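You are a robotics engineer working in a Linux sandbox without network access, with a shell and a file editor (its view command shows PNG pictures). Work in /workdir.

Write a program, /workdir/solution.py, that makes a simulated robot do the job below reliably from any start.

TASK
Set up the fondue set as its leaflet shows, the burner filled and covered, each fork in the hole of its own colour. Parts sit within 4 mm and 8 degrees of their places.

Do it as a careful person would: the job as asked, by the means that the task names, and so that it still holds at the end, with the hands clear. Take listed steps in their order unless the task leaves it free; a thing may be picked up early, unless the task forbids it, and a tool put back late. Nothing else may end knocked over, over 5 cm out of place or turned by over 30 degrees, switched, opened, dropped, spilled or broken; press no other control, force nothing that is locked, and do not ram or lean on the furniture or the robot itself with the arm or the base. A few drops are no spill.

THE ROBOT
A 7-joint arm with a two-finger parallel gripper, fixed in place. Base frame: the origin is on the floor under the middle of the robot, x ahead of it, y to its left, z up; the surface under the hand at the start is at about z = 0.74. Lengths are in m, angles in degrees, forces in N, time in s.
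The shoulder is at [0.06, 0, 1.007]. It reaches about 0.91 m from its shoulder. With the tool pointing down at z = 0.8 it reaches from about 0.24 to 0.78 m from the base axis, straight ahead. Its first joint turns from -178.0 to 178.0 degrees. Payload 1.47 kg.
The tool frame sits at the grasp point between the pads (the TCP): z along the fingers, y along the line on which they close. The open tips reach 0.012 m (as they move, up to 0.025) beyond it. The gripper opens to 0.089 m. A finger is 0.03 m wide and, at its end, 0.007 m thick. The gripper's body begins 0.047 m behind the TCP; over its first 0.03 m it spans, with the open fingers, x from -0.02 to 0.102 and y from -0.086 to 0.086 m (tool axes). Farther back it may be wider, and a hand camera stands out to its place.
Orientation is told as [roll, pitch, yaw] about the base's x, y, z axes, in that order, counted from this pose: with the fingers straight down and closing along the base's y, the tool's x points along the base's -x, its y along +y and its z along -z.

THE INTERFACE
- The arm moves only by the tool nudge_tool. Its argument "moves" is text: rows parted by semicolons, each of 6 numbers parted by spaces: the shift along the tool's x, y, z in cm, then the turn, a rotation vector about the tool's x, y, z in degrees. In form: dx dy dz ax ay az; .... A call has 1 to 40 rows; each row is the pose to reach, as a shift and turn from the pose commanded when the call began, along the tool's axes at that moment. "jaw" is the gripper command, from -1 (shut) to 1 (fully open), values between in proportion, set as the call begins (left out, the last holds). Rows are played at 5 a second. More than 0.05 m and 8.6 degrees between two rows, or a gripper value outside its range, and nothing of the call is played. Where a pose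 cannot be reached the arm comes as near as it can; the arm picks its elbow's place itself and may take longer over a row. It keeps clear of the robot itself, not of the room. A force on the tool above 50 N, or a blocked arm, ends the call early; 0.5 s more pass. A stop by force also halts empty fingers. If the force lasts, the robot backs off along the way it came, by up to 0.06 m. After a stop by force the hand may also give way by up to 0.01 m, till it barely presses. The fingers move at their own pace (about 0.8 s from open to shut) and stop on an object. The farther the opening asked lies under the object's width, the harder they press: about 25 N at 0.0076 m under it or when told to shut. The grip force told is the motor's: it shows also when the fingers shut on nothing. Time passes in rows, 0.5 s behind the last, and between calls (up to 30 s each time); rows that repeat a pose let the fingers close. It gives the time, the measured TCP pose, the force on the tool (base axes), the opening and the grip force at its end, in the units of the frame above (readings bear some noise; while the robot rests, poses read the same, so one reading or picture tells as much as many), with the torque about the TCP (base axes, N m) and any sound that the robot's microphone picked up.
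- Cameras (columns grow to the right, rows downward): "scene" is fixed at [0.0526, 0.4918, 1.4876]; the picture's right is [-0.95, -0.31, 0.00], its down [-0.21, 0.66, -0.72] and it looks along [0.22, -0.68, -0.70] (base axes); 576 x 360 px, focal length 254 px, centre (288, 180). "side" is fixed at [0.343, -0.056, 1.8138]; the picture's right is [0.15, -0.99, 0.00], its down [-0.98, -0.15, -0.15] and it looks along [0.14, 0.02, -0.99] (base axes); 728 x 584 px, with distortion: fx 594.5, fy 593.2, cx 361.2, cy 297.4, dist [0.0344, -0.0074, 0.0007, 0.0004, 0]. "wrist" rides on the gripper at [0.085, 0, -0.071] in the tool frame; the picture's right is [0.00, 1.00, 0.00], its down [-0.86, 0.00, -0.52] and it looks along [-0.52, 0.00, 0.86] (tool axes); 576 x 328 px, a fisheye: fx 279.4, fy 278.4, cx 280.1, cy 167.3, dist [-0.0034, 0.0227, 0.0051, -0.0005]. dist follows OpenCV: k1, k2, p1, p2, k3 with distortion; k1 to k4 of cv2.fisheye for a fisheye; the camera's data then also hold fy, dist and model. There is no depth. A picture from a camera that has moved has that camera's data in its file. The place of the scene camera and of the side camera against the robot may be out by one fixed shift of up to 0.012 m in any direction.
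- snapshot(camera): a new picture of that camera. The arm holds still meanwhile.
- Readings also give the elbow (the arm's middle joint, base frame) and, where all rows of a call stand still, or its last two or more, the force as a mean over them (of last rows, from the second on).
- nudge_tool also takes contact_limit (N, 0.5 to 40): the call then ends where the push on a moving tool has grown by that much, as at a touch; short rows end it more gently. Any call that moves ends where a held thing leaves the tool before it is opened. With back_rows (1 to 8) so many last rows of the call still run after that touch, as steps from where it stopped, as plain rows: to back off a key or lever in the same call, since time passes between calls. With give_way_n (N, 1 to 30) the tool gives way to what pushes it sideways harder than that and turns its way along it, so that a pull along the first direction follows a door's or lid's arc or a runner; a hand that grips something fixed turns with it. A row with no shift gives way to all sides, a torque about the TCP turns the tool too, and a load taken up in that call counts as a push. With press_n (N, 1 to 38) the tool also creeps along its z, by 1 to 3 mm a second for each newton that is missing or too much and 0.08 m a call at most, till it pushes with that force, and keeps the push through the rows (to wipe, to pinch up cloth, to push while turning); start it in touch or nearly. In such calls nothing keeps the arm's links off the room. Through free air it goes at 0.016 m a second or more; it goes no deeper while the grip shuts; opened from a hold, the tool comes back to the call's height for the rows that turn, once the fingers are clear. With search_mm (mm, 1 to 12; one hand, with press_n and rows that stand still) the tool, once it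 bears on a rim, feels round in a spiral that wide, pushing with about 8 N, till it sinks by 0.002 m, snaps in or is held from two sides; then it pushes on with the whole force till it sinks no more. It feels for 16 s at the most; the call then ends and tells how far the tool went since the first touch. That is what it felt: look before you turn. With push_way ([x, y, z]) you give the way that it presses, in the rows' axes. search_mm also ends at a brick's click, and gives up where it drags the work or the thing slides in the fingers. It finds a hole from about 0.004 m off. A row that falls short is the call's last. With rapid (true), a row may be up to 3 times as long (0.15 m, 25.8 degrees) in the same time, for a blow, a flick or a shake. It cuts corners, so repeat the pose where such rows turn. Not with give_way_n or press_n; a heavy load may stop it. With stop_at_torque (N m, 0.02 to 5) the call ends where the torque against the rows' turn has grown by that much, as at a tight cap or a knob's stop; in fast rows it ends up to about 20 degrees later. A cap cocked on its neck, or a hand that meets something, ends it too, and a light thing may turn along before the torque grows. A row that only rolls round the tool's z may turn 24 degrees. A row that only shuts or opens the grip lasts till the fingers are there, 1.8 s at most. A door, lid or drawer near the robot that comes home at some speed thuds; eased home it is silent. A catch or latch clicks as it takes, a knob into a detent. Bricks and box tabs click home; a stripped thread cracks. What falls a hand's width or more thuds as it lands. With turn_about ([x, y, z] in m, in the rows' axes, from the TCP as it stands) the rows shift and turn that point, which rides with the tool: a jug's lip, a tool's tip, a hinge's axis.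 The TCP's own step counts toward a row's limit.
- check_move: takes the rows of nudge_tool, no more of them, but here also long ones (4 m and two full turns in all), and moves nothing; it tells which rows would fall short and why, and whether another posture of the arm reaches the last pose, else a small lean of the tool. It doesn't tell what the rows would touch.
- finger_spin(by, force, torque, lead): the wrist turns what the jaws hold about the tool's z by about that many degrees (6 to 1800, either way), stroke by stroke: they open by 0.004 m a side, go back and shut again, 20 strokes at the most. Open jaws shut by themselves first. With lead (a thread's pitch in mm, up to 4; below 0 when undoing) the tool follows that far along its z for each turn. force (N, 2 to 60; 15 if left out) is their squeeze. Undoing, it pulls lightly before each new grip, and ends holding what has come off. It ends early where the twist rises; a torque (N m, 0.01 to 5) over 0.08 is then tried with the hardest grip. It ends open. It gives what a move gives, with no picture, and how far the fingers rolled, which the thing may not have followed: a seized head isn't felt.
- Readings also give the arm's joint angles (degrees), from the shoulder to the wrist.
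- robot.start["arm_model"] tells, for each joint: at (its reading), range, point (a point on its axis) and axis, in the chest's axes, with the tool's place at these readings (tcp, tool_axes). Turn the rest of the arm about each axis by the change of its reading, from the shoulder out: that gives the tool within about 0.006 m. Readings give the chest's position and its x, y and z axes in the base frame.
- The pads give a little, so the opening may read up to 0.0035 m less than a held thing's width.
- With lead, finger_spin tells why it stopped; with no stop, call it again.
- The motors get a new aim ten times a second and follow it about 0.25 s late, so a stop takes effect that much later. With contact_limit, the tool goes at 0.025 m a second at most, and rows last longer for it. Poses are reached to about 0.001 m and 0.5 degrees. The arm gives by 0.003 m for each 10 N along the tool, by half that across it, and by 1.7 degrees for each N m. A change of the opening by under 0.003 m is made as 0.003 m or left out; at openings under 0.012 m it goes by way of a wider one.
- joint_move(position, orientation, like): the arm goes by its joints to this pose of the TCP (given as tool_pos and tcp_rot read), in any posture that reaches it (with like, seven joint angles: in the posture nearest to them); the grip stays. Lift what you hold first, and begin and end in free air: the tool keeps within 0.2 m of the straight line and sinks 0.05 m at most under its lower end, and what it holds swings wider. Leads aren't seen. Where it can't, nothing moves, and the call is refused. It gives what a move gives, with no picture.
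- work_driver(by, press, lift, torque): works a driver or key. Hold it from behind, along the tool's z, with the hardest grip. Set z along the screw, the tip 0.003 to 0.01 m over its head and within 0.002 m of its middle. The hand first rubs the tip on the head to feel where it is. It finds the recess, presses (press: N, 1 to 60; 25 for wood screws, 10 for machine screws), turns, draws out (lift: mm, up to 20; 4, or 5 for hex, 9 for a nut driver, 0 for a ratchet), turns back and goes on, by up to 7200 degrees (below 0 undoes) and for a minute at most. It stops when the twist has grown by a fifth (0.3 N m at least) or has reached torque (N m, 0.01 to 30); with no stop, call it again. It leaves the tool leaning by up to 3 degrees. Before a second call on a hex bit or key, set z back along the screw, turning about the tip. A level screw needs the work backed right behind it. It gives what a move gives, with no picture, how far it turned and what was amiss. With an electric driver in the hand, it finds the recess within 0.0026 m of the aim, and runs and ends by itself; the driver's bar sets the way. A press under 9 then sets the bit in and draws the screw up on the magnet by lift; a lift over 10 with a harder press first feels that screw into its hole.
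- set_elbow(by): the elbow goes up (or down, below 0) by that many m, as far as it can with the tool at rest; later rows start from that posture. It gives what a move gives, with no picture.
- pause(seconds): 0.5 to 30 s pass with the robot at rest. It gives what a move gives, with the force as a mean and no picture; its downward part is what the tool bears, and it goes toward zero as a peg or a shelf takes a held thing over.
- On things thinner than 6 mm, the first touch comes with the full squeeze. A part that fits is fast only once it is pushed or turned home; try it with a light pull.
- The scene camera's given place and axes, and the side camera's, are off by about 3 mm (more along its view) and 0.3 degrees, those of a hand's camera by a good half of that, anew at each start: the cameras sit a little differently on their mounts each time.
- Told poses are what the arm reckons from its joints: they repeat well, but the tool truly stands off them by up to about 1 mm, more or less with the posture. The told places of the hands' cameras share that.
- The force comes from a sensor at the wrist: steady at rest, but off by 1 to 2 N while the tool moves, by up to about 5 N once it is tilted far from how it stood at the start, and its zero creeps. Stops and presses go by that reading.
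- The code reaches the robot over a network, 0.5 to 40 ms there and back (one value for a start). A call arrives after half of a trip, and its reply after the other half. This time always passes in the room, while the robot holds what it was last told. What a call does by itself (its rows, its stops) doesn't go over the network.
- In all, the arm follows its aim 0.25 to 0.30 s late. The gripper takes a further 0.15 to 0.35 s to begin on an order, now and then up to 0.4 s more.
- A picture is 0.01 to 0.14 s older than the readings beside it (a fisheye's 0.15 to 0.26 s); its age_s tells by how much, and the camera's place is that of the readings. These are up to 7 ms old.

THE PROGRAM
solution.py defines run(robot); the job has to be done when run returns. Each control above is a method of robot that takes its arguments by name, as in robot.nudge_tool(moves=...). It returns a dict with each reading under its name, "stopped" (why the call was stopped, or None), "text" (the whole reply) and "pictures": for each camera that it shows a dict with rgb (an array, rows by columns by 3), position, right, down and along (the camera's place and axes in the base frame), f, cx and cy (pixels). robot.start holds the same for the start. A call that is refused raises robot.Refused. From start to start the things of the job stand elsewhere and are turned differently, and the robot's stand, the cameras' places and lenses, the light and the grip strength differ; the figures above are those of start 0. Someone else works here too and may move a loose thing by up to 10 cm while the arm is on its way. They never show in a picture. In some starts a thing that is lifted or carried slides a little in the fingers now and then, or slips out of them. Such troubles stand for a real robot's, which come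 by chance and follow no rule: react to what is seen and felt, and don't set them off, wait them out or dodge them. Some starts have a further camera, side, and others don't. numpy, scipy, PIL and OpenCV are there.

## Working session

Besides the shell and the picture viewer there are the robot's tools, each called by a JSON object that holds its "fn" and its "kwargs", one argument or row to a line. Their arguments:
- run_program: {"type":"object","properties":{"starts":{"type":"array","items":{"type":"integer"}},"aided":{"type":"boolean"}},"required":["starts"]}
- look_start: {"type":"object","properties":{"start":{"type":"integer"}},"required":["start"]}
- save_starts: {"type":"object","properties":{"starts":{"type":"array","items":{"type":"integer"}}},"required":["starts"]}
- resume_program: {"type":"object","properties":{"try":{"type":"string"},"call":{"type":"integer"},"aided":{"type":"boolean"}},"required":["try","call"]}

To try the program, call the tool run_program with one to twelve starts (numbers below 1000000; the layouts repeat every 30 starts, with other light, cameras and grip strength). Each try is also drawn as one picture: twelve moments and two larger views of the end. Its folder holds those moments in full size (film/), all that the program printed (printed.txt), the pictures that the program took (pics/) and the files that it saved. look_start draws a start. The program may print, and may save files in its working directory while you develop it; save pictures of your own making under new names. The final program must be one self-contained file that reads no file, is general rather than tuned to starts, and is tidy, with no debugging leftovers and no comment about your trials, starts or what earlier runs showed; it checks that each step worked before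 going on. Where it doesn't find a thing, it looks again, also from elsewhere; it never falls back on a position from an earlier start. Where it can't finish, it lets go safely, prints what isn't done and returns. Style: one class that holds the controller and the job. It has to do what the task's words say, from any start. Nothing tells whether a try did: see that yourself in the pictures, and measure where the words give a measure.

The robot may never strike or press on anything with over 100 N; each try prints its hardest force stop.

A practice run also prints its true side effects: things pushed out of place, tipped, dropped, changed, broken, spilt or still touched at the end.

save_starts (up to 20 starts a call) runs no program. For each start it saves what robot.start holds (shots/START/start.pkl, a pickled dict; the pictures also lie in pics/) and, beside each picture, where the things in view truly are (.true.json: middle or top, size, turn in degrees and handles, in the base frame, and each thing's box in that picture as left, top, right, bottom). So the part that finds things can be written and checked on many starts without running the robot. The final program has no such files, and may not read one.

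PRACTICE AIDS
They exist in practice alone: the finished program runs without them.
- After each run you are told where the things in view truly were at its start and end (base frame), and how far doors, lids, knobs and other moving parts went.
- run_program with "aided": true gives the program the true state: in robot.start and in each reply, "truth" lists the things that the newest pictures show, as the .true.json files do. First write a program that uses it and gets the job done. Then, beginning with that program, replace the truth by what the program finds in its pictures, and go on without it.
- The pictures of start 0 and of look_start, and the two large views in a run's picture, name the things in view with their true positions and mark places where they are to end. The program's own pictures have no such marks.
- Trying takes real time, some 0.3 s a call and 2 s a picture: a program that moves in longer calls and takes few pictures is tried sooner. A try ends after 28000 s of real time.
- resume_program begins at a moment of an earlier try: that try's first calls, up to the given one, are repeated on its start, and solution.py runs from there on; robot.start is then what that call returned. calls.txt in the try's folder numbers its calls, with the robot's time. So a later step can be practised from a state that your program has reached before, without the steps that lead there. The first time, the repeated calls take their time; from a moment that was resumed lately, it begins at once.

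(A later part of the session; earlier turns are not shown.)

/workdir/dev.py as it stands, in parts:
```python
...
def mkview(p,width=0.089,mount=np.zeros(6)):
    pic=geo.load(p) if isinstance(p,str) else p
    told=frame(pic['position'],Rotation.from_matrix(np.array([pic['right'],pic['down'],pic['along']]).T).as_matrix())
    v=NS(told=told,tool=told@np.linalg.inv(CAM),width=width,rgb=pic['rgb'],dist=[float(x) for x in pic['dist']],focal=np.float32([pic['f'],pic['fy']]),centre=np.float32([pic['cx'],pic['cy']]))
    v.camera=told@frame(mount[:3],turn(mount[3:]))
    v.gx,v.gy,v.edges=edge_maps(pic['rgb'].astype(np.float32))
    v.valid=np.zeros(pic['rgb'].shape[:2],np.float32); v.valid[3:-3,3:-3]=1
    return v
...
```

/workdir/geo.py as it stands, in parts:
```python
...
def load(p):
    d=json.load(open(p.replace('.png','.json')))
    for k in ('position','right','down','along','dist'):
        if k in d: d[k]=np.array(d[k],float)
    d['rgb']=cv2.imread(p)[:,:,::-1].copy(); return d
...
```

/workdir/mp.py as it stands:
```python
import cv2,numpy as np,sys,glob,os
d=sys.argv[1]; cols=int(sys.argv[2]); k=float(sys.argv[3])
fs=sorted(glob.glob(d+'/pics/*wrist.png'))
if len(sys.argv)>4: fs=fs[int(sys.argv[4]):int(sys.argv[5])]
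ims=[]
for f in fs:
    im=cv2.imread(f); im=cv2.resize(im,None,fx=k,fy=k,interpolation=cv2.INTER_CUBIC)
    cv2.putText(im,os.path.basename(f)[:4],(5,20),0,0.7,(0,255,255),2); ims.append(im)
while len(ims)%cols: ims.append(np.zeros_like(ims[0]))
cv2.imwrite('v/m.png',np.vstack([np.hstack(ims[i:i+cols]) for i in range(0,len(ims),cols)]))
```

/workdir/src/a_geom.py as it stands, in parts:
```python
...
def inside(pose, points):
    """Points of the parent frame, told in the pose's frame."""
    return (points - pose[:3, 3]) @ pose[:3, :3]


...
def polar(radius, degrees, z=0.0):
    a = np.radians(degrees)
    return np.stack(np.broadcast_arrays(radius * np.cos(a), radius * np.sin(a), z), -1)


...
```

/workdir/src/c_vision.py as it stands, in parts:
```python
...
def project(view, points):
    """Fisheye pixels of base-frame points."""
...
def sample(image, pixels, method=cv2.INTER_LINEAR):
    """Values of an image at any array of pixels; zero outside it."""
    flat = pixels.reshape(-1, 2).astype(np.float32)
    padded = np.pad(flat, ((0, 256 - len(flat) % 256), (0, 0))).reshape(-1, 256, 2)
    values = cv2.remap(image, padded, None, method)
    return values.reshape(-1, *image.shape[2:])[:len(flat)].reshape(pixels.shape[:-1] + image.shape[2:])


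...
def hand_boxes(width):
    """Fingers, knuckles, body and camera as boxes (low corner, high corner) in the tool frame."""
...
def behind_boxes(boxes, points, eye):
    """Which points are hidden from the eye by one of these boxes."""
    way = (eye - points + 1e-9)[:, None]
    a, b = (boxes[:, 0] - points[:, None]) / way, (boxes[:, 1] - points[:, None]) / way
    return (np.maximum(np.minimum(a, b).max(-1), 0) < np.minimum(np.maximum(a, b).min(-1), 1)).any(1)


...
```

{"fn": "run_program", "kwargs": {
  "starts": [1,5,9,13,15,17,18,21,22,25],
  "aided": true
}}

```text
start 1: the program ran to its end; ended at 35 s after 27 calls; force stops 0; side effects: none; picture: runs/011_start1/film.png
truly, at the start (base frame, m): burner cup middle [0.756, 0.077, 0.764], turned 165.0 degrees; fuel gel insert middle [0.745, -0.209, 0.767], turned 137.0 degrees; brass burner collar middle [0.487, -0.095, 0.764], turned 89.0 degrees; snuffer middle [0.623, -0.184, 0.764], turned -84.0 degrees; iron leg middle [0.48, 0.375, 0.805], turned -90.0 degrees; iron leg middle [0.48, 0.325, 0.805], turned -90.0 degrees; iron leg middle [0.48, 0.275, 0.805], turned -90.0 degrees; iron pot ring middle [0.59, 0.31, 0.758], turned -90.0 degrees; fondue pot middle [0.706, 0.487, 0.782], turned 27.0 degrees; fork ring middle [0.704, 0.22, 0.765], turned -90.0 degrees; red fondue fork middle [0.73, -0.07, 0.821], turned -90.0 degrees; yellow fondue fork middle [0.68, -0.115, 0.821], turned -90.0 degrees; green fondue fork middle [0.68, -0.025, 0.821], turned -90.0 degrees; blue fondue fork middle [0.73, -0.115, 0.821], turned -90.0 degrees; white fondue fork middle [0.68, -0.07, 0.821], turned -90.0 degrees; purple fondue fork middle [0.73, -0.025, 0.821], turned -90.0 degrees
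truly, at the end (base frame, m): burner cup middle [0.756, 0.077, 0.764], turned 165.0 degrees; fuel gel insert middle [0.745, -0.209, 0.767], turned 137.0 degrees; brass burner collar middle [0.487, -0.095, 0.764], turned 89.0 degrees; snuffer middle [0.623, -0.184, 0.764], turned -84.0 degrees; iron leg middle [0.48, 0.375, 0.805], turned -90.0 degrees; iron leg middle [0.48, 0.325, 0.805], turned -90.0 degrees; iron leg middle [0.48, 0.275, 0.805], turned -90.0 degrees; iron pot ring middle [0.59, 0.31, 0.758], turned -90.0 degrees; fondue pot middle [0.706, 0.487, 0.782], turned 27.0 degrees; fork ring middle [0.704, 0.22, 0.765], turned -90.0 degrees; red fondue fork middle [0.73, -0.07, 0.821], turned -90.0 degrees; yellow fondue fork middle [0.68, -0.115, 0.821], turned -90.0 degrees; green fondue fork middle [0.68, -0.025, 0.821], turned -90.0 degrees; blue fondue fork middle [0.73, -0.115, 0.821], turned -90.0 degrees; white fondue fork middle [0.68, -0.07, 0.821], turned -90.0 degrees; purple fondue fork middle [0.73, -0.025, 0.821], turned -90.0 degrees
[(0, 1), (4, 0), (12, 1), (21, 1), (33, 1), (38, 1), (23, 1), (19, 2), (16, 1)] 34.5

start 5: the program ran to its end; ended at 34 s after 27 calls; force stops 0; side effects: none; picture: runs/011_start5/film.png
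truly, at the start (base frame, m): burner cup middle [0.492, -0.117, 0.764], turned 151.0 degrees; fuel gel insert middle [0.743, -0.234, 0.767], turned -101.0 degrees; brass burner collar middle [0.436, -0.22, 0.762], turned -155.0 degrees; snuffer middle [0.585, -0.104, 0.764], turned -23.0 degrees; iron leg middle [0.48, 0.325, 0.805], turned -90.0 degrees; iron leg middle [0.48, 0.275, 0.805], turned -90.0 degrees; iron leg middle [0.48, 0.225, 0.805], turned -90.0 degrees; iron pot ring middle [0.59, 0.26, 0.758], turned -90.0 degrees; fondue pot middle [0.717, 0.437, 0.782], turned -9.0 degrees; fork ring middle [0.704, 0.17, 0.765], turned -90.0 degrees; red fondue fork middle [0.73, -0.12, 0.821], turned -90.0 degrees; yellow fondue fork middle [0.68, -0.165, 0.821], turned -90.0 degrees; green fondue fork middle [0.68, -0.075, 0.821], turned -90.0 degrees; blue fondue fork middle [0.73, -0.165, 0.821], turned -90.0 degrees; white fondue fork middle [0.68, -0.12, 0.821], turned -90.0 degrees; purple fondue fork middle [0.73, -0.075, 0.821], turned -90.0 degrees
truly, at the end (base frame, m): burner cup middle [0.492, -0.117, 0.764], turned 151.0 degrees; fuel gel insert middle [0.743, -0.234, 0.767], turned -101.0 degrees; brass burner collar middle [0.436, -0.22, 0.762], turned -155.0 degrees; snuffer middle [0.585, -0.104, 0.764], turned -23.0 degrees; iron leg middle [0.48, 0.325, 0.805], turned -90.0 degrees; iron leg middle [0.48, 0.275, 0.805], turned -90.0 degrees; iron leg middle [0.48, 0.225, 0.805], turned -90.0 degrees; iron pot ring middle [0.59, 0.26, 0.758], turned -90.0 degrees; fondue pot middle [0.717, 0.437, 0.782], turned -9.0 degrees; fork ring middle [0.704, 0.17, 0.765], turned -90.0 degrees; red fondue fork middle [0.73, -0.12, 0.821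], turned -90.0 degrees; yellow fondue fork middle [0.68, -0.165, 0.821], turned -90.0 degrees; green fondue fork middle [0.68, -0.075, 0.821], turned -90.0 degrees; blue fondue fork middle [0.73, -0.165, 0.821], turned -90.0 degrees; white fondue fork middle [0.68, -0.12, 0.821], turned -90.0 degrees; purple fondue fork middle [0.73, -0.075, 0.821], turned -90.0 degrees
[(-1, 0), (0, 1), (7, 1), (18, 1), (28, 1), (24, 0), (17, 1), (12, 1), (9, 0)] 34.2

start 9: the program ran to its end; ended at 34 s after 27 calls; force stops 0; side effects: none; picture: runs/011_start9/film.png
truly, at the start (base frame, m): burner cup middle [0.536, -0.117, 0.764], turned -179.0 degrees; fuel gel insert middle [0.628, -0.098, 0.767], turned -101.0 degrees; brass burner collar middle [0.482, 0.049, 0.764], turned -92.0 degrees; snuffer middle [0.704, -0.117, 0.764], turned 113.0 degrees; iron leg middle [0.48, 0.475, 0.805], turned -90.0 degrees; iron leg middle [0.48, 0.425, 0.805], turned -90.0 degrees; iron leg middle [0.48, 0.375, 0.805], turned -90.0 degrees; iron pot ring middle [0.59, 0.41, 0.758], turned -90.0 degrees; fondue pot middle [0.702, 0.488, 0.785], turned -90.0 degrees; fork ring middle [0.715, 0.182, 0.765], turned 89.0 degrees; red fondue fork middle [0.73, 0.03, 0.821], turned -90.0 degrees; yellow fondue fork middle [0.68, -0.015, 0.821], turned -90.0 degrees; green fondue fork middle [0.68, 0.075, 0.821], turned -90.0 degrees; blue fondue fork middle [0.73, -0.015, 0.821], turned -90.0 degrees; white fondue fork middle [0.68, 0.03, 0.821], turned -90.0 degrees; purple fondue fork middle [0.73, 0.075, 0.821], turned -90.0 degrees
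truly, at the end (base frame, m): burner cup middle [0.536, -0.117, 0.764], turned -179.0 degrees; fuel gel insert middle [0.628, -0.098, 0.767], turned -101.0 degrees; brass burner collar middle [0.482, 0.049, 0.764], turned -92.0 degrees; snuffer middle [0.704, -0.117, 0.764], turned 113.0 degrees; iron leg middle [0.48, 0.475, 0.805], turned -90.0 degrees; iron leg middle [0.48, 0.425, 0.805], turned -90.0 degrees; iron leg middle [0.48, 0.375, 0.805], turned -90.0 degrees; iron pot ring middle [0.59, 0.41, 0.758], turned -90.0 degrees; fondue pot middle [0.702, 0.488, 0.785], turned -90.0 degrees; fork ring middle [0.715, 0.182, 0.765], turned 89.0 degrees; red fondue fork middle [0.73, 0.03, 0.821], turned -90.0 degrees; yellow fondue fork middle [0.68, -0.015, 0.821], turned -90.0 degrees; green fondue fork middle [0.68, 0.075, 0.821], turned -90.0 degrees; blue fondue fork middle [0.73, -0.015, 0.821], turned -90.0 degrees; white fondue fork middle [0.68, 0.03, 0.821], turned -90.0 degrees; purple fondue fork middle [0.73, 0.075, 0.821], turned -90.0 degrees
[(4, 1), (10, 1), (12, 1), (21, 1), (36, 1), (50, 1), (28, 1), (27, 1), (25, 1)] 34.3

start 13: the program ran to its end; ended at 35 s after 27 calls; force stops 0; side effects: none; picture: runs/011_start13/film.png
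truly, at the start (base frame, m): burner cup middle [0.574, -0.268, 0.764], turned 11.0 degrees; fuel gel insert middle [0.596, -0.173, 0.767], turned 81.0 degrees; brass burner collar middle [0.737, -0.281, 0.764], turned -79.0 degrees; snuffer middle [0.462, -0.312, 0.764], turned 94.0 degrees; iron leg middle [0.48, 0.275, 0.805], turned -90.0 degrees; iron leg middle [0.48, 0.225, 0.805], turned -90.0 degrees; iron leg middle [0.48, 0.175, 0.805], turned -90.0 degrees; iron pot ring middle [0.59, 0.21, 0.758], turned -90.0 degrees; fondue pot middle [0.637, 0.38, 0.784], turned -12.0 degrees; fork ring middle [0.704, 0.12, 0.765], turned -90.0 degrees; red fondue fork middle [0.73, -0.17, 0.821], turned -90.0 degrees; yellow fondue fork middle [0.68, -0.215, 0.821], turned -90.0 degrees; green fondue fork middle [0.68, -0.125, 0.821], turned -90.0 degrees; blue fondue fork middle [0.73, -0.215, 0.821], turned -90.0 degrees; white fondue fork middle [0.68, -0.17, 0.821], turned -90.0 degrees; purple fondue fork middle [0.73, -0.125, 0.821], turned -90.0 degrees
truly, at the end (base frame, m): burner cup middle [0.574, -0.268, 0.764], turned 11.0 degrees; fuel gel insert middle [0.596, -0.173, 0.767], turned 81.0 degrees; brass burner collar middle [0.737, -0.281, 0.764], turned -79.0 degrees; snuffer middle [0.462, -0.312, 0.764], turned 94.0 degrees; iron leg middle [0.48, 0.275, 0.805], turned -90.0 degrees; iron leg middle [0.48, 0.225, 0.805], turned -90.0 degrees; iron leg middle [0.48, 0.175, 0.805], turned -90.0 degrees; iron pot ring middle [0.59, 0.21, 0.758], turned -90.0 degrees; fondue pot middle [0.637, 0.38, 0.784], turned -12.0 degrees; fork ring middle [0.704, 0.12, 0.765], turned -90.0 degrees; red fondue fork middle [0.73, -0.17, 0.821], turned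 -90.0 degrees; yellow fondue fork middle [0.68, -0.215, 0.821], turned -90.0 degrees; green fondue fork middle [0.68, -0.125, 0.821], turned -90.0 degrees; blue fondue fork middle [0.73, -0.215, 0.821], turned -90.0 degrees; white fondue fork middle [0.68, -0.17, 0.821], turned -90.0 degrees; purple fondue fork middle [0.73, -0.125, 0.821], turned -90.0 degrees
[(-1, 0), (-3, 1), (4, 1), (16, 0), (23, 1), (15, 1), (8, 1), (4, 1), (0, 1)] 35.0

start 15: the program ran to its end; ended at 35 s after 27 calls; force stops 0; side effects: none; picture: runs/011_start15/film.png
truly, at the start (base frame, m): burner cup middle [0.473, -0.074, 0.764], turned -45.0 degrees; fuel gel insert middle [0.461, -0.184, 0.767], turned -180.0 degrees; brass burner collar middle [0.691, -0.2, 0.764], turned -163.0 degrees; snuffer middle [0.745, 0.036, 0.764], turned 159.0 degrees; iron leg middle [0.48, 0.375, 0.805], turned -90.0 degrees; iron leg middle [0.48, 0.325, 0.805], turned -90.0 degrees; iron leg middle [0.48, 0.275, 0.805], turned -90.0 degrees; iron pot ring middle [0.59, 0.31, 0.758], turned -90.0 degrees; fondue pot middle [0.702, 0.388, 0.785], turned -90.0 degrees; fork ring middle [0.724, 0.159, 0.765], turned 179.0 degrees; red fondue fork middle [0.73, -0.07, 0.821], turned -90.0 degrees; yellow fondue fork middle [0.68, -0.115, 0.821], turned -90.0 degrees; green fondue fork middle [0.68, -0.025, 0.821], turned -90.0 degrees; blue fondue fork middle [0.73, -0.115, 0.821], turned -90.0 degrees; white fondue fork middle [0.68, -0.07, 0.821], turned -90.0 degrees; purple fondue fork middle [0.73, -0.025, 0.821], turned -90.0 degrees
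truly, at the end (base frame, m): burner cup middle [0.473, -0.074, 0.764], turned -45.0 degrees; fuel gel insert middle [0.461, -0.184, 0.767], turned -180.0 degrees; brass burner collar middle [0.691, -0.2, 0.764], turned -163.0 degrees; snuffer middle [0.745, 0.036, 0.764], turned 159.0 degrees; iron leg middle [0.48, 0.375, 0.805], turned -90.0 degrees; iron leg middle [0.48, 0.325, 0.805], turned -90.0 degrees; iron leg middle [0.48, 0.275, 0.805], turned -90.0 degrees; iron pot ring middle [0.59, 0.31, 0.758], turned -90.0 degrees; fondue pot middle [0.702, 0.388, 0.785], turned -90.0 degrees; fork ring middle [0.724, 0.159, 0.765], turned 179.0 degrees; red fondue fork middle [0.73, -0.07, 0.821], turned -90.0 degrees; yellow fondue fork middle [0.68, -0.115, 0.821], turned -90.0 degrees; green fondue fork middle [0.68, -0.025, 0.821], turned -90.0 degrees; blue fondue fork middle [0.73, -0.115, 0.821], turned -90.0 degrees; white fondue fork middle [0.68, -0.07, 0.821], turned -90.0 degrees; purple fondue fork middle [0.73, -0.025, 0.821], turned -90.0 degrees
[(1, 0), (5, 1), (12, 0), (22, 1), (33, 1), (35, 1), (24, 0), (19, 0), (17, 1)] 34.5

start 17: the program ran to its end; ended at 34 s after 27 calls; force stops 0; side effects: none; picture: runs/011_start17/film.png
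truly, at the start (base frame, m): burner cup middle [0.436, -0.196, 0.761], turned -90.0 degrees; fuel gel insert middle [0.632, -0.229, 0.767], turned -56.0 degrees; brass burner collar middle [0.709, -0.033, 0.764], turned 87.0 degrees; snuffer middle [0.661, -0.311, 0.764], turned 5.0 degrees; iron leg middle [0.48, 0.275, 0.805], turned -90.0 degrees; iron leg middle [0.48, 0.225, 0.805], turned -90.0 degrees; iron leg middle [0.48, 0.175, 0.805], turned -90.0 degrees; iron pot ring middle [0.59, 0.21, 0.758], turned -90.0 degrees; fondue pot middle [0.629, 0.384, 0.783], turned -19.0 degrees; fork ring middle [0.704, 0.12, 0.765], turned -90.0 degrees; red fondue fork middle [0.73, -0.17, 0.821], turned -90.0 degrees; yellow fondue fork middle [0.68, -0.215, 0.821], turned -90.0 degrees; green fondue fork middle [0.68, -0.125, 0.821], turned -90.0 degrees; blue fondue fork middle [0.73, -0.215, 0.821], turned -90.0 degrees; white fondue fork middle [0.68, -0.17, 0.821], turned -90.0 degrees; purple fondue fork middle [0.73, -0.125, 0.821], turned -90.0 degrees
truly, at the end (base frame, m): burner cup middle [0.436, -0.196, 0.761], turned -90.0 degrees; fuel gel insert middle [0.632, -0.229, 0.767], turned -56.0 degrees; brass burner collar middle [0.709, -0.033, 0.764], turned 87.0 degrees; snuffer middle [0.661, -0.311, 0.764], turned 5.0 degrees; iron leg middle [0.48, 0.275, 0.805], turned -90.0 degrees; iron leg middle [0.48, 0.225, 0.805], turned -90.0 degrees; iron leg middle [0.48, 0.175, 0.805], turned -90.0 degrees; iron pot ring middle [0.59, 0.21, 0.758], turned -90.0 degrees; fondue pot middle [0.629, 0.384, 0.783], turned -19.0 degrees; fork ring middle [0.704, 0.12, 0.765], turned -90.0 degrees; red fondue fork middle [0.73, -0.17, 0.821], turned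 -90.0 degrees; yellow fondue fork middle [0.68, -0.215, 0.821], turned -90.0 degrees; green fondue fork middle [0.68, -0.125, 0.821], turned -90.0 degrees; blue fondue fork middle [0.73, -0.215, 0.821], turned -90.0 degrees; white fondue fork middle [0.68, -0.17, 0.821], turned -90.0 degrees; purple fondue fork middle [0.73, -0.125, 0.821], turned -90.0 degrees
[(2, 1), (0, 1), (7, 1), (18, 0), (25, 0), (17, 1), (8, 0), (4, 0), (-1, 1)] 34.2

start 18: the program ran to its end; ended at 34 s after 27 calls; force stops 0; side effects: none; picture: runs/011_start18/film.png
truly, at the start (base frame, m): burner cup middle [0.69, 0.126, 0.764], turned 99.0 degrees; fuel gel insert middle [0.608, -0.09, 0.767], turned 117.0 degrees; brass burner collar middle [0.468, 0.053, 0.764], turned 47.0 degrees; snuffer middle [0.678, -0.089, 0.764], turned 162.0 degrees; iron leg middle [0.48, 0.475, 0.805], turned -90.0 degrees; iron leg middle [0.48, 0.425, 0.805], turned -90.0 degrees; iron leg middle [0.48, 0.375, 0.805], turned -90.0 degrees; iron pot ring middle [0.59, 0.41, 0.758], turned -90.0 degrees; fondue pot middle [0.673, 0.568, 0.785], turned -168.0 degrees; fork ring middle [0.704, 0.32, 0.765], turned -90.0 degrees; red fondue fork middle [0.73, 0.03, 0.821], turned -90.0 degrees; yellow fondue fork middle [0.68, -0.015, 0.821], turned -90.0 degrees; green fondue fork middle [0.68, 0.075, 0.821], turned -90.0 degrees; blue fondue fork middle [0.73, -0.015, 0.821], turned -90.0 degrees; white fondue fork middle [0.68, 0.03, 0.821], turned -90.0 degrees; purple fondue fork middle [0.73, 0.075, 0.821], turned -90.0 degrees
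truly, at the end (base frame, m): burner cup middle [0.69, 0.126, 0.764], turned 99.0 degrees; fuel gel insert middle [0.608, -0.09, 0.767], turned 117.0 degrees; brass burner collar middle [0.468, 0.053, 0.764], turned 47.0 degrees; snuffer middle [0.678, -0.089, 0.764], turned 162.0 degrees; iron leg middle [0.48, 0.475, 0.805], turned -90.0 degrees; iron leg middle [0.48, 0.425, 0.805], turned -90.0 degrees; iron leg middle [0.48, 0.375, 0.805], turned -90.0 degrees; iron pot ring middle [0.59, 0.41, 0.758], turned -90.0 degrees; fondue pot middle [0.673, 0.568, 0.785], turned -168.0 degrees; fork ring middle [0.704, 0.32, 0.765], turned -90.0 degrees; red fondue fork middle [0.73, 0.03, 0.821], turned -90.0 degrees; yellow fondue fork middle [0.68, -0.015, 0.821], turned -90.0 degrees; green fondue fork middle [0.68, 0.075, 0.821], turned -90.0 degrees; blue fondue fork middle [0.73, -0.015, 0.821], turned -90.0 degrees; white fondue fork middle [0.68, 0.03, 0.821], turned -90.0 degrees; purple fondue fork middle [0.73, 0.075, 0.821], turned -90.0 degrees
[(-2, 1), (8, 1), (10, 1), (22, 1), (35, 1), (48, 1), (28, 1), (27, 1), (25, 1)] 34.2

start 21: the program ran to its end; ended at 34 s after 27 calls; force stops 0; side effects: none; picture: runs/011_start21/film.png
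truly, at the start (base frame, m): burner cup middle [0.622, -0.241, 0.764], turned 73.0 degrees; fuel gel insert middle [0.757, -0.248, 0.767], turned -111.0 degrees; brass burner collar middle [0.724, 0.042, 0.764], turned -39.0 degrees; snuffer middle [0.432, -0.11, 0.758], turned -161.0 degrees; iron leg middle [0.48, 0.325, 0.805], turned -90.0 degrees; iron leg middle [0.48, 0.275, 0.805], turned -90.0 degrees; iron leg middle [0.48, 0.225, 0.805], turned -90.0 degrees; iron pot ring middle [0.59, 0.26, 0.758], turned -90.0 degrees; fondue pot middle [0.73, 0.416, 0.785], turned 5.0 degrees; fork ring middle [0.704, 0.17, 0.765], turned -90.0 degrees; red fondue fork middle [0.73, -0.12, 0.821], turned -90.0 degrees; yellow fondue fork middle [0.68, -0.165, 0.821], turned -90.0 degrees; green fondue fork middle [0.68, -0.075, 0.821], turned -90.0 degrees; blue fondue fork middle [0.73, -0.165, 0.821], turned -90.0 degrees; white fondue fork middle [0.68, -0.12, 0.821], turned -90.0 degrees; purple fondue fork middle [0.73, -0.075, 0.821], turned -90.0 degrees
truly, at the end (base frame, m): burner cup middle [0.622, -0.241, 0.764], turned 73.0 degrees; fuel gel insert middle [0.757, -0.248, 0.767], turned -111.0 degrees; brass burner collar middle [0.724, 0.042, 0.764], turned -39.0 degrees; snuffer middle [0.432, -0.11, 0.758], turned -161.0 degrees; iron leg middle [0.48, 0.325, 0.805], turned -90.0 degrees; iron leg middle [0.48, 0.275, 0.805], turned -90.0 degrees; iron leg middle [0.48, 0.225, 0.805], turned -90.0 degrees; iron pot ring middle [0.59, 0.26, 0.758], turned -90.0 degrees; fondue pot middle [0.73, 0.416, 0.785], turned 5.0 degrees; fork ring middle [0.704, 0.17, 0.765], turned -90.0 degrees; red fondue fork middle [0.73, -0.12, 0.821], turned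 -90.0 degrees; yellow fondue fork middle [0.68, -0.165, 0.821], turned -90.0 degrees; green fondue fork middle [0.68, -0.075, 0.821], turned -90.0 degrees; blue fondue fork middle [0.73, -0.165, 0.821], turned -90.0 degrees; white fondue fork middle [0.68, -0.12, 0.821], turned -90.0 degrees; purple fondue fork middle [0.73, -0.075, 0.821], turned -90.0 degrees
[(0, 1), (1, 1), (9, 1), (19, 1), (29, 1), (25, 1), (17, 1), (12, 0), (9, 0)] 33.9

start 22: the program ran to its end; ended at 34 s after 27 calls; force stops 0; side effects: none; picture: runs/011_start22/film.png
truly, at the start (base frame, m): burner cup middle [0.669, -0.276, 0.764], turned 44.0 degrees; fuel gel insert middle [0.594, -0.224, 0.767], turned -96.0 degrees; brass burner collar middle [0.7, -0.064, 0.764], turned -108.0 degrees; snuffer middle [0.577, -0.315, 0.764], turned -17.0 degrees; iron leg middle [0.48, 0.275, 0.805], turned -90.0 degrees; iron leg middle [0.48, 0.225, 0.805], turned -90.0 degrees; iron leg middle [0.48, 0.175, 0.805], turned -90.0 degrees; iron pot ring middle [0.59, 0.21, 0.758], turned -90.0 degrees; fondue pot middle [0.782, 0.339, 0.782], turned -111.0 degrees; fork ring middle [0.704, 0.12, 0.765], turned -90.0 degrees; red fondue fork middle [0.73, -0.17, 0.821], turned -90.0 degrees; yellow fondue fork middle [0.68, -0.215, 0.821], turned -90.0 degrees; green fondue fork middle [0.68, -0.125, 0.821], turned -90.0 degrees; blue fondue fork middle [0.73, -0.215, 0.821], turned -90.0 degrees; white fondue fork middle [0.68, -0.17, 0.821], turned -90.0 degrees; purple fondue fork middle [0.73, -0.125, 0.821], turned -90.0 degrees
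truly, at the end (base frame, m): burner cup middle [0.669, -0.276, 0.764], turned 44.0 degrees; fuel gel insert middle [0.594, -0.224, 0.767], turned -96.0 degrees; brass burner collar middle [0.7, -0.064, 0.764], turned -108.0 degrees; snuffer middle [0.577, -0.315, 0.764], turned -17.0 degrees; iron leg middle [0.48, 0.275, 0.805], turned -90.0 degrees; iron leg middle [0.48, 0.225, 0.805], turned -90.0 degrees; iron leg middle [0.48, 0.175, 0.805], turned -90.0 degrees; iron pot ring middle [0.59, 0.21, 0.758], turned -90.0 degrees; fondue pot middle [0.782, 0.339, 0.782], turned -111.0 degrees; fork ring middle [0.704, 0.12, 0.765], turned -90.0 degrees; red fondue fork middle [0.73, -0.17, 0.821], turned -90.0 degrees; yellow fondue fork middle [0.68, -0.215, 0.821], turned -90.0 degrees; green fondue fork middle [0.68, -0.125, 0.821], turned -90.0 degrees; blue fondue fork middle [0.73, -0.215, 0.821], turned -90.0 degrees; white fondue fork middle [0.68, -0.17, 0.821], turned -90.0 degrees; purple fondue fork middle [0.73, -0.125, 0.821], turned -90.0 degrees
[(3, 0), (-2, 0), (6, 0), (17, 1), (24, 1), (16, 1), (6, 0), (2, 0), (-2, 1)] 33.6

start 25: the program ran to its end; ended at 34 s after 27 calls; force stops 0; side effects: none; picture: runs/011_start25/film.png
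truly, at the start (base frame, m): burner cup middle [0.436, -0.395, 0.761], turned -135.0 degrees; fuel gel insert middle [0.609, -0.27, 0.767], turned 13.0 degrees; brass burner collar middle [0.751, -0.413, 0.764], turned 92.0 degrees; snuffer middle [0.62, -0.373, 0.764], turned 70.0 degrees; iron leg middle [0.48, 0.175, 0.805], turned -90.0 degrees; iron leg middle [0.48, 0.125, 0.805], turned -90.0 degrees; iron leg middle [0.48, 0.075, 0.805], turned -90.0 degrees; iron pot ring middle [0.59, 0.11, 0.758], turned -90.0 degrees; fondue pot middle [0.613, 0.287, 0.783], turned 173.0 degrees; fork ring middle [0.704, 0.02, 0.765], turned -90.0 degrees; red fondue fork middle [0.73, -0.27, 0.821], turned -90.0 degrees; yellow fondue fork middle [0.68, -0.315, 0.821], turned -90.0 degrees; green fondue fork middle [0.68, -0.225, 0.821], turned -90.0 degrees; blue fondue fork middle [0.73, -0.315, 0.821], turned -90.0 degrees; white fondue fork middle [0.68, -0.27, 0.821], turned -90.0 degrees; purple fondue fork middle [0.73, -0.225, 0.821], turned -90.0 degrees
truly, at the end (base frame, m): burner cup middle [0.436, -0.395, 0.761], turned -135.0 degrees; fuel gel insert middle [0.609, -0.27, 0.767], turned 13.0 degrees; brass burner collar middle [0.751, -0.413, 0.764], turned 92.0 degrees; snuffer middle [0.62, -0.373, 0.764], turned 70.0 degrees; iron leg middle [0.48, 0.175, 0.805], turned -90.0 degrees; iron leg middle [0.48, 0.125, 0.805], turned -90.0 degrees; iron leg middle [0.48, 0.075, 0.805], turned -90.0 degrees; iron pot ring middle [0.59, 0.11, 0.758], turned -90.0 degrees; fondue pot middle [0.613, 0.287, 0.783], turned 173.0 degrees; fork ring middle [0.704, 0.02, 0.765], turned -90.0 degrees; red fondue fork middle [0.73, -0.27, 0.821], turned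 -90.0 degrees; yellow fondue fork middle [0.68, -0.315, 0.821], turned -90.0 degrees; green fondue fork middle [0.68, -0.225, 0.821], turned -90.0 degrees; blue fondue fork middle [0.73, -0.315, 0.821], turned -90.0 degrees; white fondue fork middle [0.68, -0.27, 0.821], turned -90.0 degrees; purple fondue fork middle [0.73, -0.225, 0.821], turned -90.0 degrees
[(3, 0), (-8, 1), (-4, 1), (9, 1), (11, 0), (-2, 1), (-10, 1), (-11, 1), (-19, 0)] 34.4
```

```bash
cd /workdir && python mp.py runs/011_start21 3 1.1
```

```text
(no output)
```

View /workdir/v/m.png

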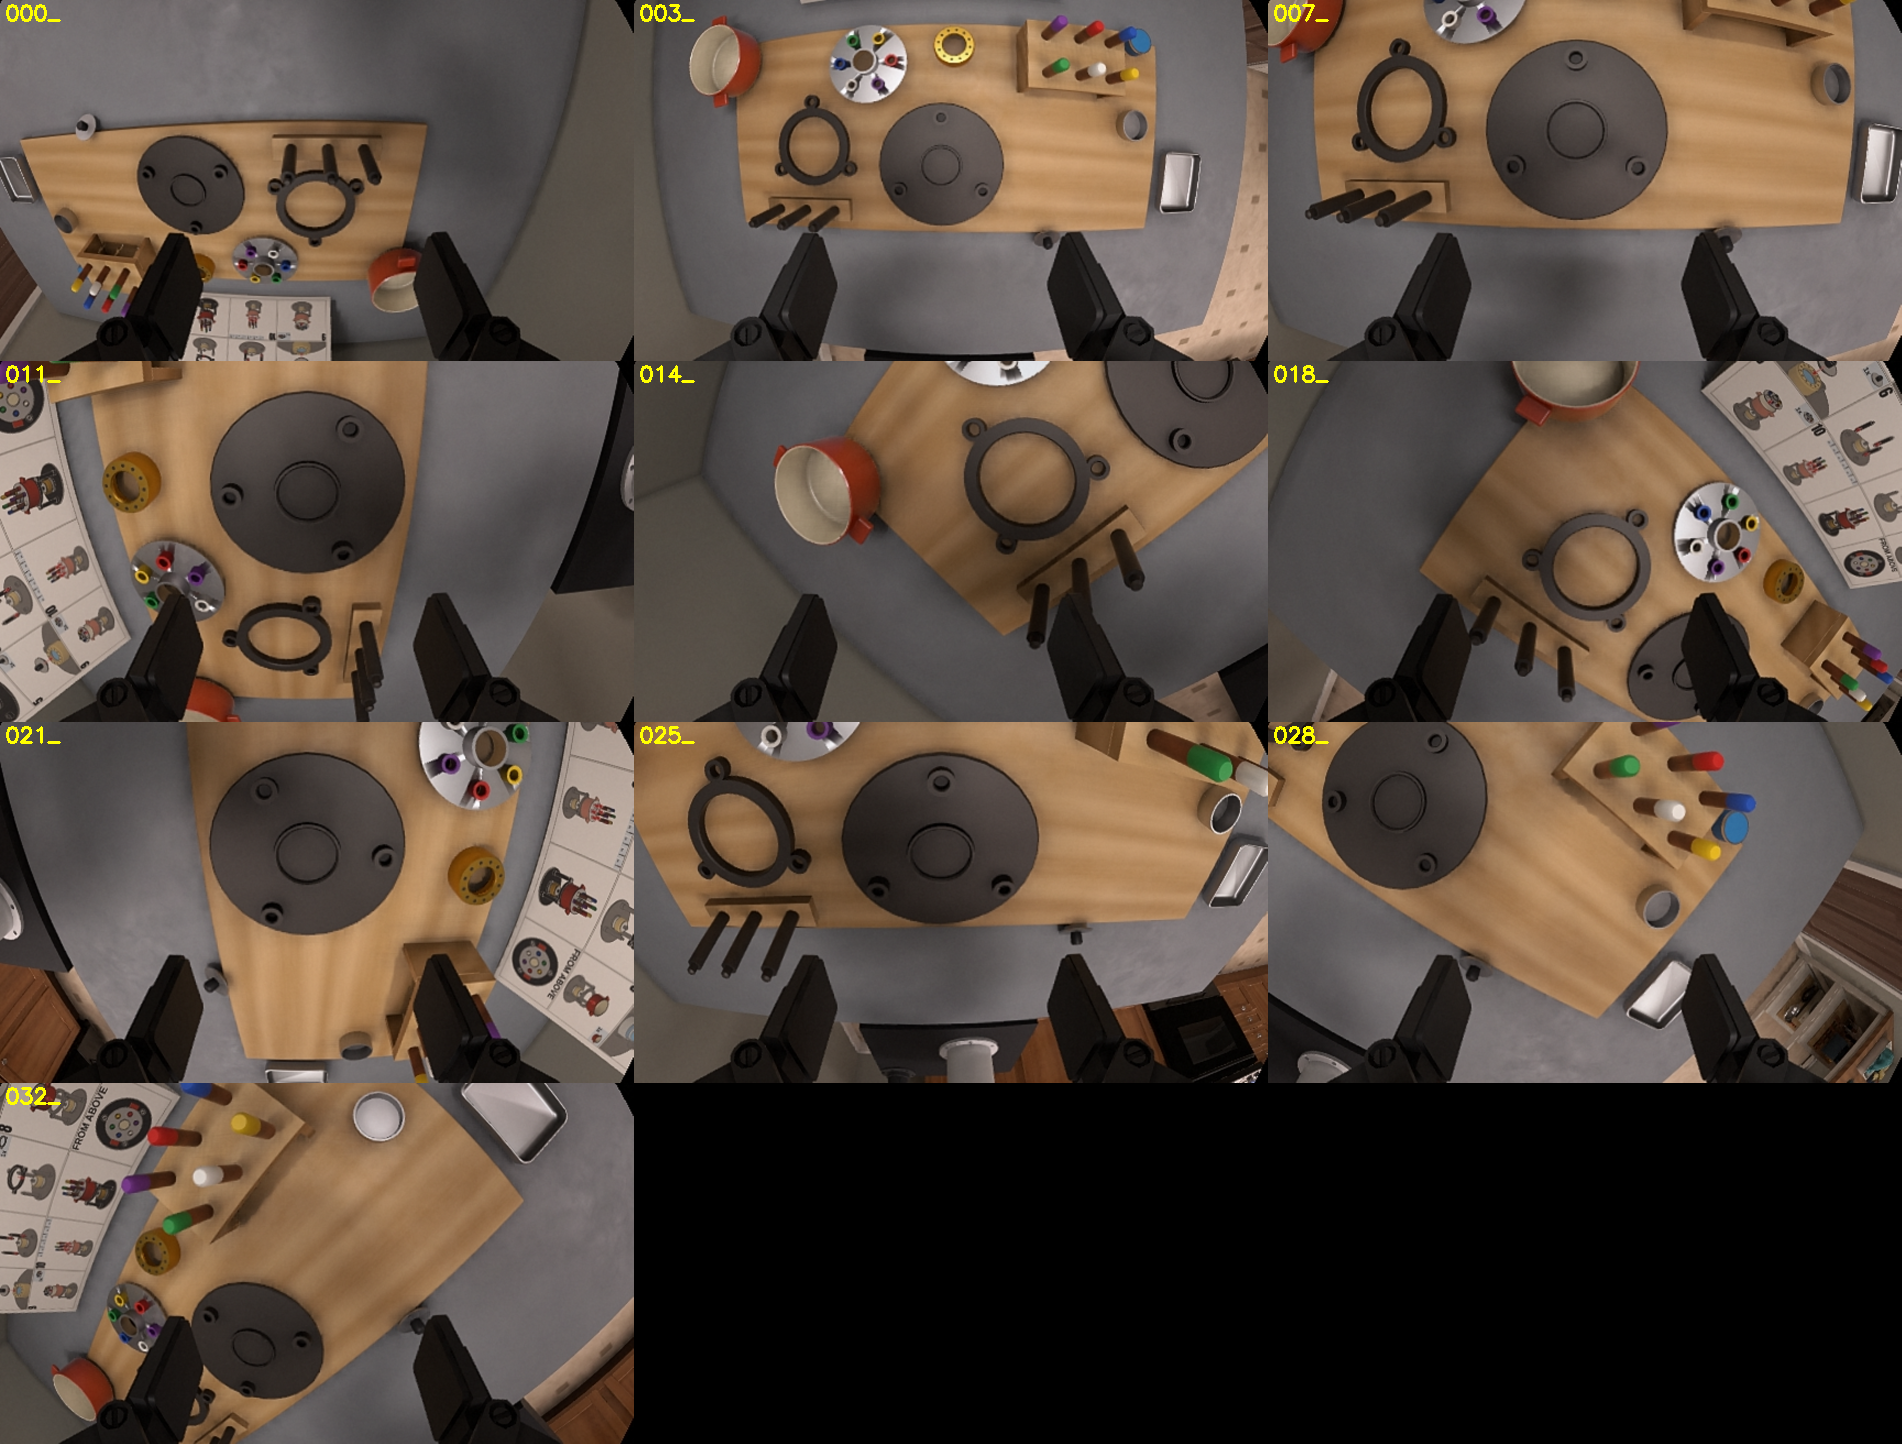

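```bash
cd /workdir && cat > colstat.py <<'E'
from dev import *
import matplotlib; matplotlib.use('Agg')
E
python -c "import matplotlib" 2>&1; cat > colstat.py <<'E'
from dev import *
def truth(s):
    T={}
    for f in glob.glob(f'/workdir/shots/{s%30}/pics/*.true.json'):
        for t in json.load(open(f))['things']:
            n=t['name']
            if n=='iron leg': n+='%.2f'%t['centre'][1]
            T.setdefault(n,t)
    return T
if __name__=='__main__':
  S={}
  A=np.arange(0,360,20)
  sets=[(s,sorted(glob.glob(f'runs/011_start{s}/pics/*wrist.png'))) for s in (1,5,9,13,15,17,18,21,22,25)]+[(s,[f'shots/{s}/pics/000_wrist.png']) for s in range(30)]
  for s,fs in sets:
    T=truth(s); y0=T['red fondue fork']['centre'][1]+0.18; row=[]
    for f in fs:
        v=mkview(f); L=np.log(cv2.GaussianBlur(v.rgb.astype(np.float32),(0,0),0.7)+6); F=np.dstack([L[...,0]-L[...,1],L[...,2]-L[...,1],L.max(-1)])
        m=(abs(F[...,0]-0.28)<0.2)&(abs(F[...,1]+0.45)<0.25)&(F[...,2]>np.log(90)); w=np.median(F[m],0); F=F-w
        def add(k,P):
            ok=(sample(v.valid,project(v,P))>0.99)&~behind_boxes(hand_boxes(0.089)[:8]+[[-0.003],[0.003]],inside(v.tool,P),inside(v.tool,v.camera[:3,3]))&(np.linalg.norm(P-v.camera[:3,3],axis=1)<0.47)
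            if ok.any(): S.setdefault(k,[]).append(sample(F,project(v,P[ok]))); return S[k][-1]
        def part(k,n,P):
            t=T[n]
            if t['tilt']<3: add(k,np.r_[t['centre'][:2],t['foot_top_z'][0]]+P/1000)
        add('plate',np.array([.55,y0,.761])+polar(0.048,A))
        add('wood',np.array([.55,y0,.752])+polar(0.1,A[3:7])); add('wood',np.array([.55,y0,.752])+polar(0.1,A[12:16]))
        tb=add('table',np.array([.35,y0,.74])+polar(0.04,A)*[1,6,1])
        row.append(np.r_[w,np.median(tb,0) if tb is not None else [np.nan]*3])
        part('gel','fuel gel insert',polar(10,A,30)); part('brass','brass burner collar',polar(22,A,25)); part('cupin','burner cup',polar(8,A,14)); part('cuprim','burner cup',polar(23.5,A,24))
        part('snuff','snuffer',polar(17,A,8)); part('knob','snuffer',polar(2,A,20)); part('cream','fondue pot',polar(35,A,67)); part('ring','iron pot ring',polar(54,A,11)+[-10,0,0]); part('frdisc','fork ring',polar(54,A,9))
        for n in T:
            if 'leg' in n: part('leg',n,polar(0,0,np.arange(40,85,5)))
            if 'fondue fork' in n: part(n[:5],n,polar(0,0,np.arange(117,128,3))); part('handle',n,polar(0,0,np.arange(78,100,5)))
        t=T['fondue pot']
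        if t['tilt']<3: part('potred','fondue pot',polar(68,t['yaw']+np.array([0,180,5,185]),55))
        if abs(T['fork ring']['yaw']+90)<3:
            for i,c in enumerate('red yellow green blue white purple'.split()): part('t'+c,'fork ring',polar(39.1,-90+60*i,20)+polar(7,A))
    if len(fs)>1: print(s,np.nanmedian(row,0).round(2),np.nanstd(row,0).round(2))
  for k,x in S.items():
    x=np.vstack(x); print('%8s %5d'%(k,len(x)),*[np.percentile(x[:,i],[3,20,50,80,97]).round(2) for i in range(3)])
E
python colstat.py
```

```text
Traceback (most recent call last):
  File "<string>", line 1, in <module>
    import matplotlib
ModuleNotFoundError: No module named 'matplotlib'
1 [ 0.26 -0.38  5.2  -0.23  0.35 -0.5 ] [0.   0.01 0.07 0.01 0.01 0.1 ]
5 [ 0.25 -0.38  5.23 -0.22  0.35 -0.56] [0.   0.01 0.04 0.   0.01 0.14]
9 [ 0.25 -0.38  5.16 -0.23  0.37 -0.41] [0.   0.01 0.06 0.01 0.01 0.11]
13 [ 0.25 -0.34  5.09 -0.22  0.35 -0.42] [0.   0.01 0.06 0.01 0.   0.09]
15 [ 0.2  -0.38  5.05 -0.22  0.35 -0.44] [0.   0.01 0.08 0.01 0.01 0.11]
17 [ 0.2  -0.3   5.2  -0.22  0.35 -0.27] [0.   0.01 0.06 0.   0.01 0.08]
18 [ 0.25 -0.34  5.23 -0.21  0.34 -0.35] [0.   0.01 0.07 0.01 0.01 0.14]
21 [ 0.27 -0.35  5.08 -0.22  0.35 -0.5 ] [0.   0.01 0.07 0.01 0.01 0.13]
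22 [ 0.2  -0.38  5.09 -0.21  0.35 -0.38] [0.   0.01 0.03 0.   0.   0.1 ]
25 [ 0.24 -0.45  5.17 -0.21  0.33 -0.27] [0.   0.02 0.07 0.01 0.02 0.06]
   plate  1661 [-0.18 -0.16 -0.15 -0.14 -0.12] [0.25 0.27 0.29 0.3  0.32] [-1.23 -1.02 -0.84 -0.65 -0.48]
    wood   665 [-0.04 -0.02 -0.01  0.01  0.03] [-0.04 -0.01  0.02  0.04  0.07] [-0.34 -0.13 -0.02  0.08  0.17]
   table   845 [-0.24 -0.23 -0.22 -0.21 -0.2 ] [0.32 0.34 0.35 0.36 0.38] [-0.69 -0.49 -0.33 -0.23 -0.17]
    ring  1144 [-0.17 -0.15 -0.14 -0.12 -0.08] [0.21 0.25 0.27 0.29 0.3 ] [-1.27 -1.15 -1.06 -0.76 -0.46]
  frdisc   792 [-0.25 -0.22 -0.2  -0.17 -0.03] [-0.01  0.3   0.33  0.35  0.37] [-0.63 -0.37 -0.04  0.27  0.45]
     leg  1960 [-0.13 -0.07 -0.04  0.    0.05] [-0.04  0.06  0.15  0.2   0.26] [-1.6  -1.49 -1.4  -1.29 -1.15]
   tblue   254 [-0.61 -0.45 -0.39 -0.3  -0.24] [0.42 0.6  0.77 0.88 0.97] [-0.81 -0.49 -0.28 -0.03  0.2 ]
  twhite   750 [-0.22 -0.21 -0.2  -0.18 -0.16] [0.26 0.29 0.31 0.32 0.34] [-0.57 -0.16  0.04  0.21  0.4 ]
 tpurple   874 [-0.14  0.01  0.19  0.31  0.43] [0.45 0.63 0.88 1.02 1.16] [-1.   -0.64 -0.44 -0.25  0.07]
   brass   801 [-0.22 -0.03  0.03  0.07  0.11] [-0.71 -0.57 -0.49 -0.34  0.05] [-0.64 -0.42 -0.13  0.2   0.37]
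   cupin   877 [-0.25 -0.21 -0.2  -0.18 -0.06] [0.01 0.32 0.34 0.36 0.38] [-1.08 -0.54 -0.16  0.27  0.44]
  cuprim   917 [-0.22 -0.19 -0.14 -0.08  0.02] [-0.02  0.17  0.28  0.33  0.37] [-0.71 -0.38 -0.18  0.05  0.29]
   red f   139 [0.92 1.06 1.14 1.2  1.26] [0.05 0.13 0.18 0.22 0.25] [-0.18 -0.11 -0.01  0.12  0.21]
  handle  1299 [-0.98  0.04  0.28  0.35  0.41] [-0.74 -0.26 -0.19 -0.12  0.45] [-0.9  -0.8  -0.69 -0.54 -0.02]
   yello   169 [-0.08 -0.04 -0.01  0.01  0.04] [-1.4  -1.29 -1.17 -0.81 -0.54] [-0.01  0.04  0.15  0.27  0.33]
   green   211 [-1.22 -1.15 -1.08 -0.97 -0.75] [-0.43 -0.39 -0.37 -0.25 -0.14] [-0.55 -0.46 -0.31 -0.08  0.04]
   blue    115 [-0.77 -0.73 -0.68 -0.65 -0.53] [0.91 1.   1.02 1.03 1.05] [-0.4  -0.28 -0.19 -0.06  0.05]
   white   183 [-0.23 -0.2  -0.19 -0.17 -0.14] [0.25 0.27 0.29 0.3  0.32] [-0.03  0.05  0.17  0.32  0.38]
   purpl   132 [0.33 0.39 0.44 0.46 0.48] [0.99 1.1  1.14 1.16 1.19] [-0.61 -0.52 -0.39 -0.2  -0.07]
    tred   738 [0.03 0.36 0.74 0.98 1.31] [0.17 0.23 0.27 0.3  0.33] [-0.65 -0.36 -0.18 -0.05  0.18]
   snuff   792 [-0.25 -0.21 -0.18 -0.16 -0.01] [-0.04  0.29  0.33  0.34  0.37] [-0.99 -0.41 -0.06  0.26  0.42]
    knob   810 [-0.22 -0.19 -0.17 -0.14 -0.08] [-0.    0.28  0.32  0.34  0.35] [-1.52 -1.23 -1.01 -0.76 -0.05]
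 tyellow   634 [-0.15 -0.09 -0.05 -0.01  0.04] [-1.31 -0.88 -0.58 -0.28  0.11] [-0.67 -0.26 -0.02  0.14  0.27]
  tgreen   456 [-1.3  -1.01 -0.83 -0.6  -0.36] [-0.55 -0.29 -0.18  0.    0.19] [-1.13 -0.7  -0.5  -0.29 -0.01]
     gel   925 [-1.   -0.98 -0.93 -0.66 -0.35] [0.46 0.62 0.67 0.69 0.7 ] [-0.05 -0.01  0.05  0.12  0.3 ]
   cream   185 [-0.17 -0.16 -0.15 -0.14 -0.12] [0.11 0.15 0.17 0.19 0.22] [-0.44 -0.12  0.02  0.13  0.24]
  potred    40 [-0.13  0.38  0.65  0.74  0.8 ] [-0.18 -0.11 -0.01  0.09  0.25] [-0.26 -0.21 -0.09  0.06  0.21]
```

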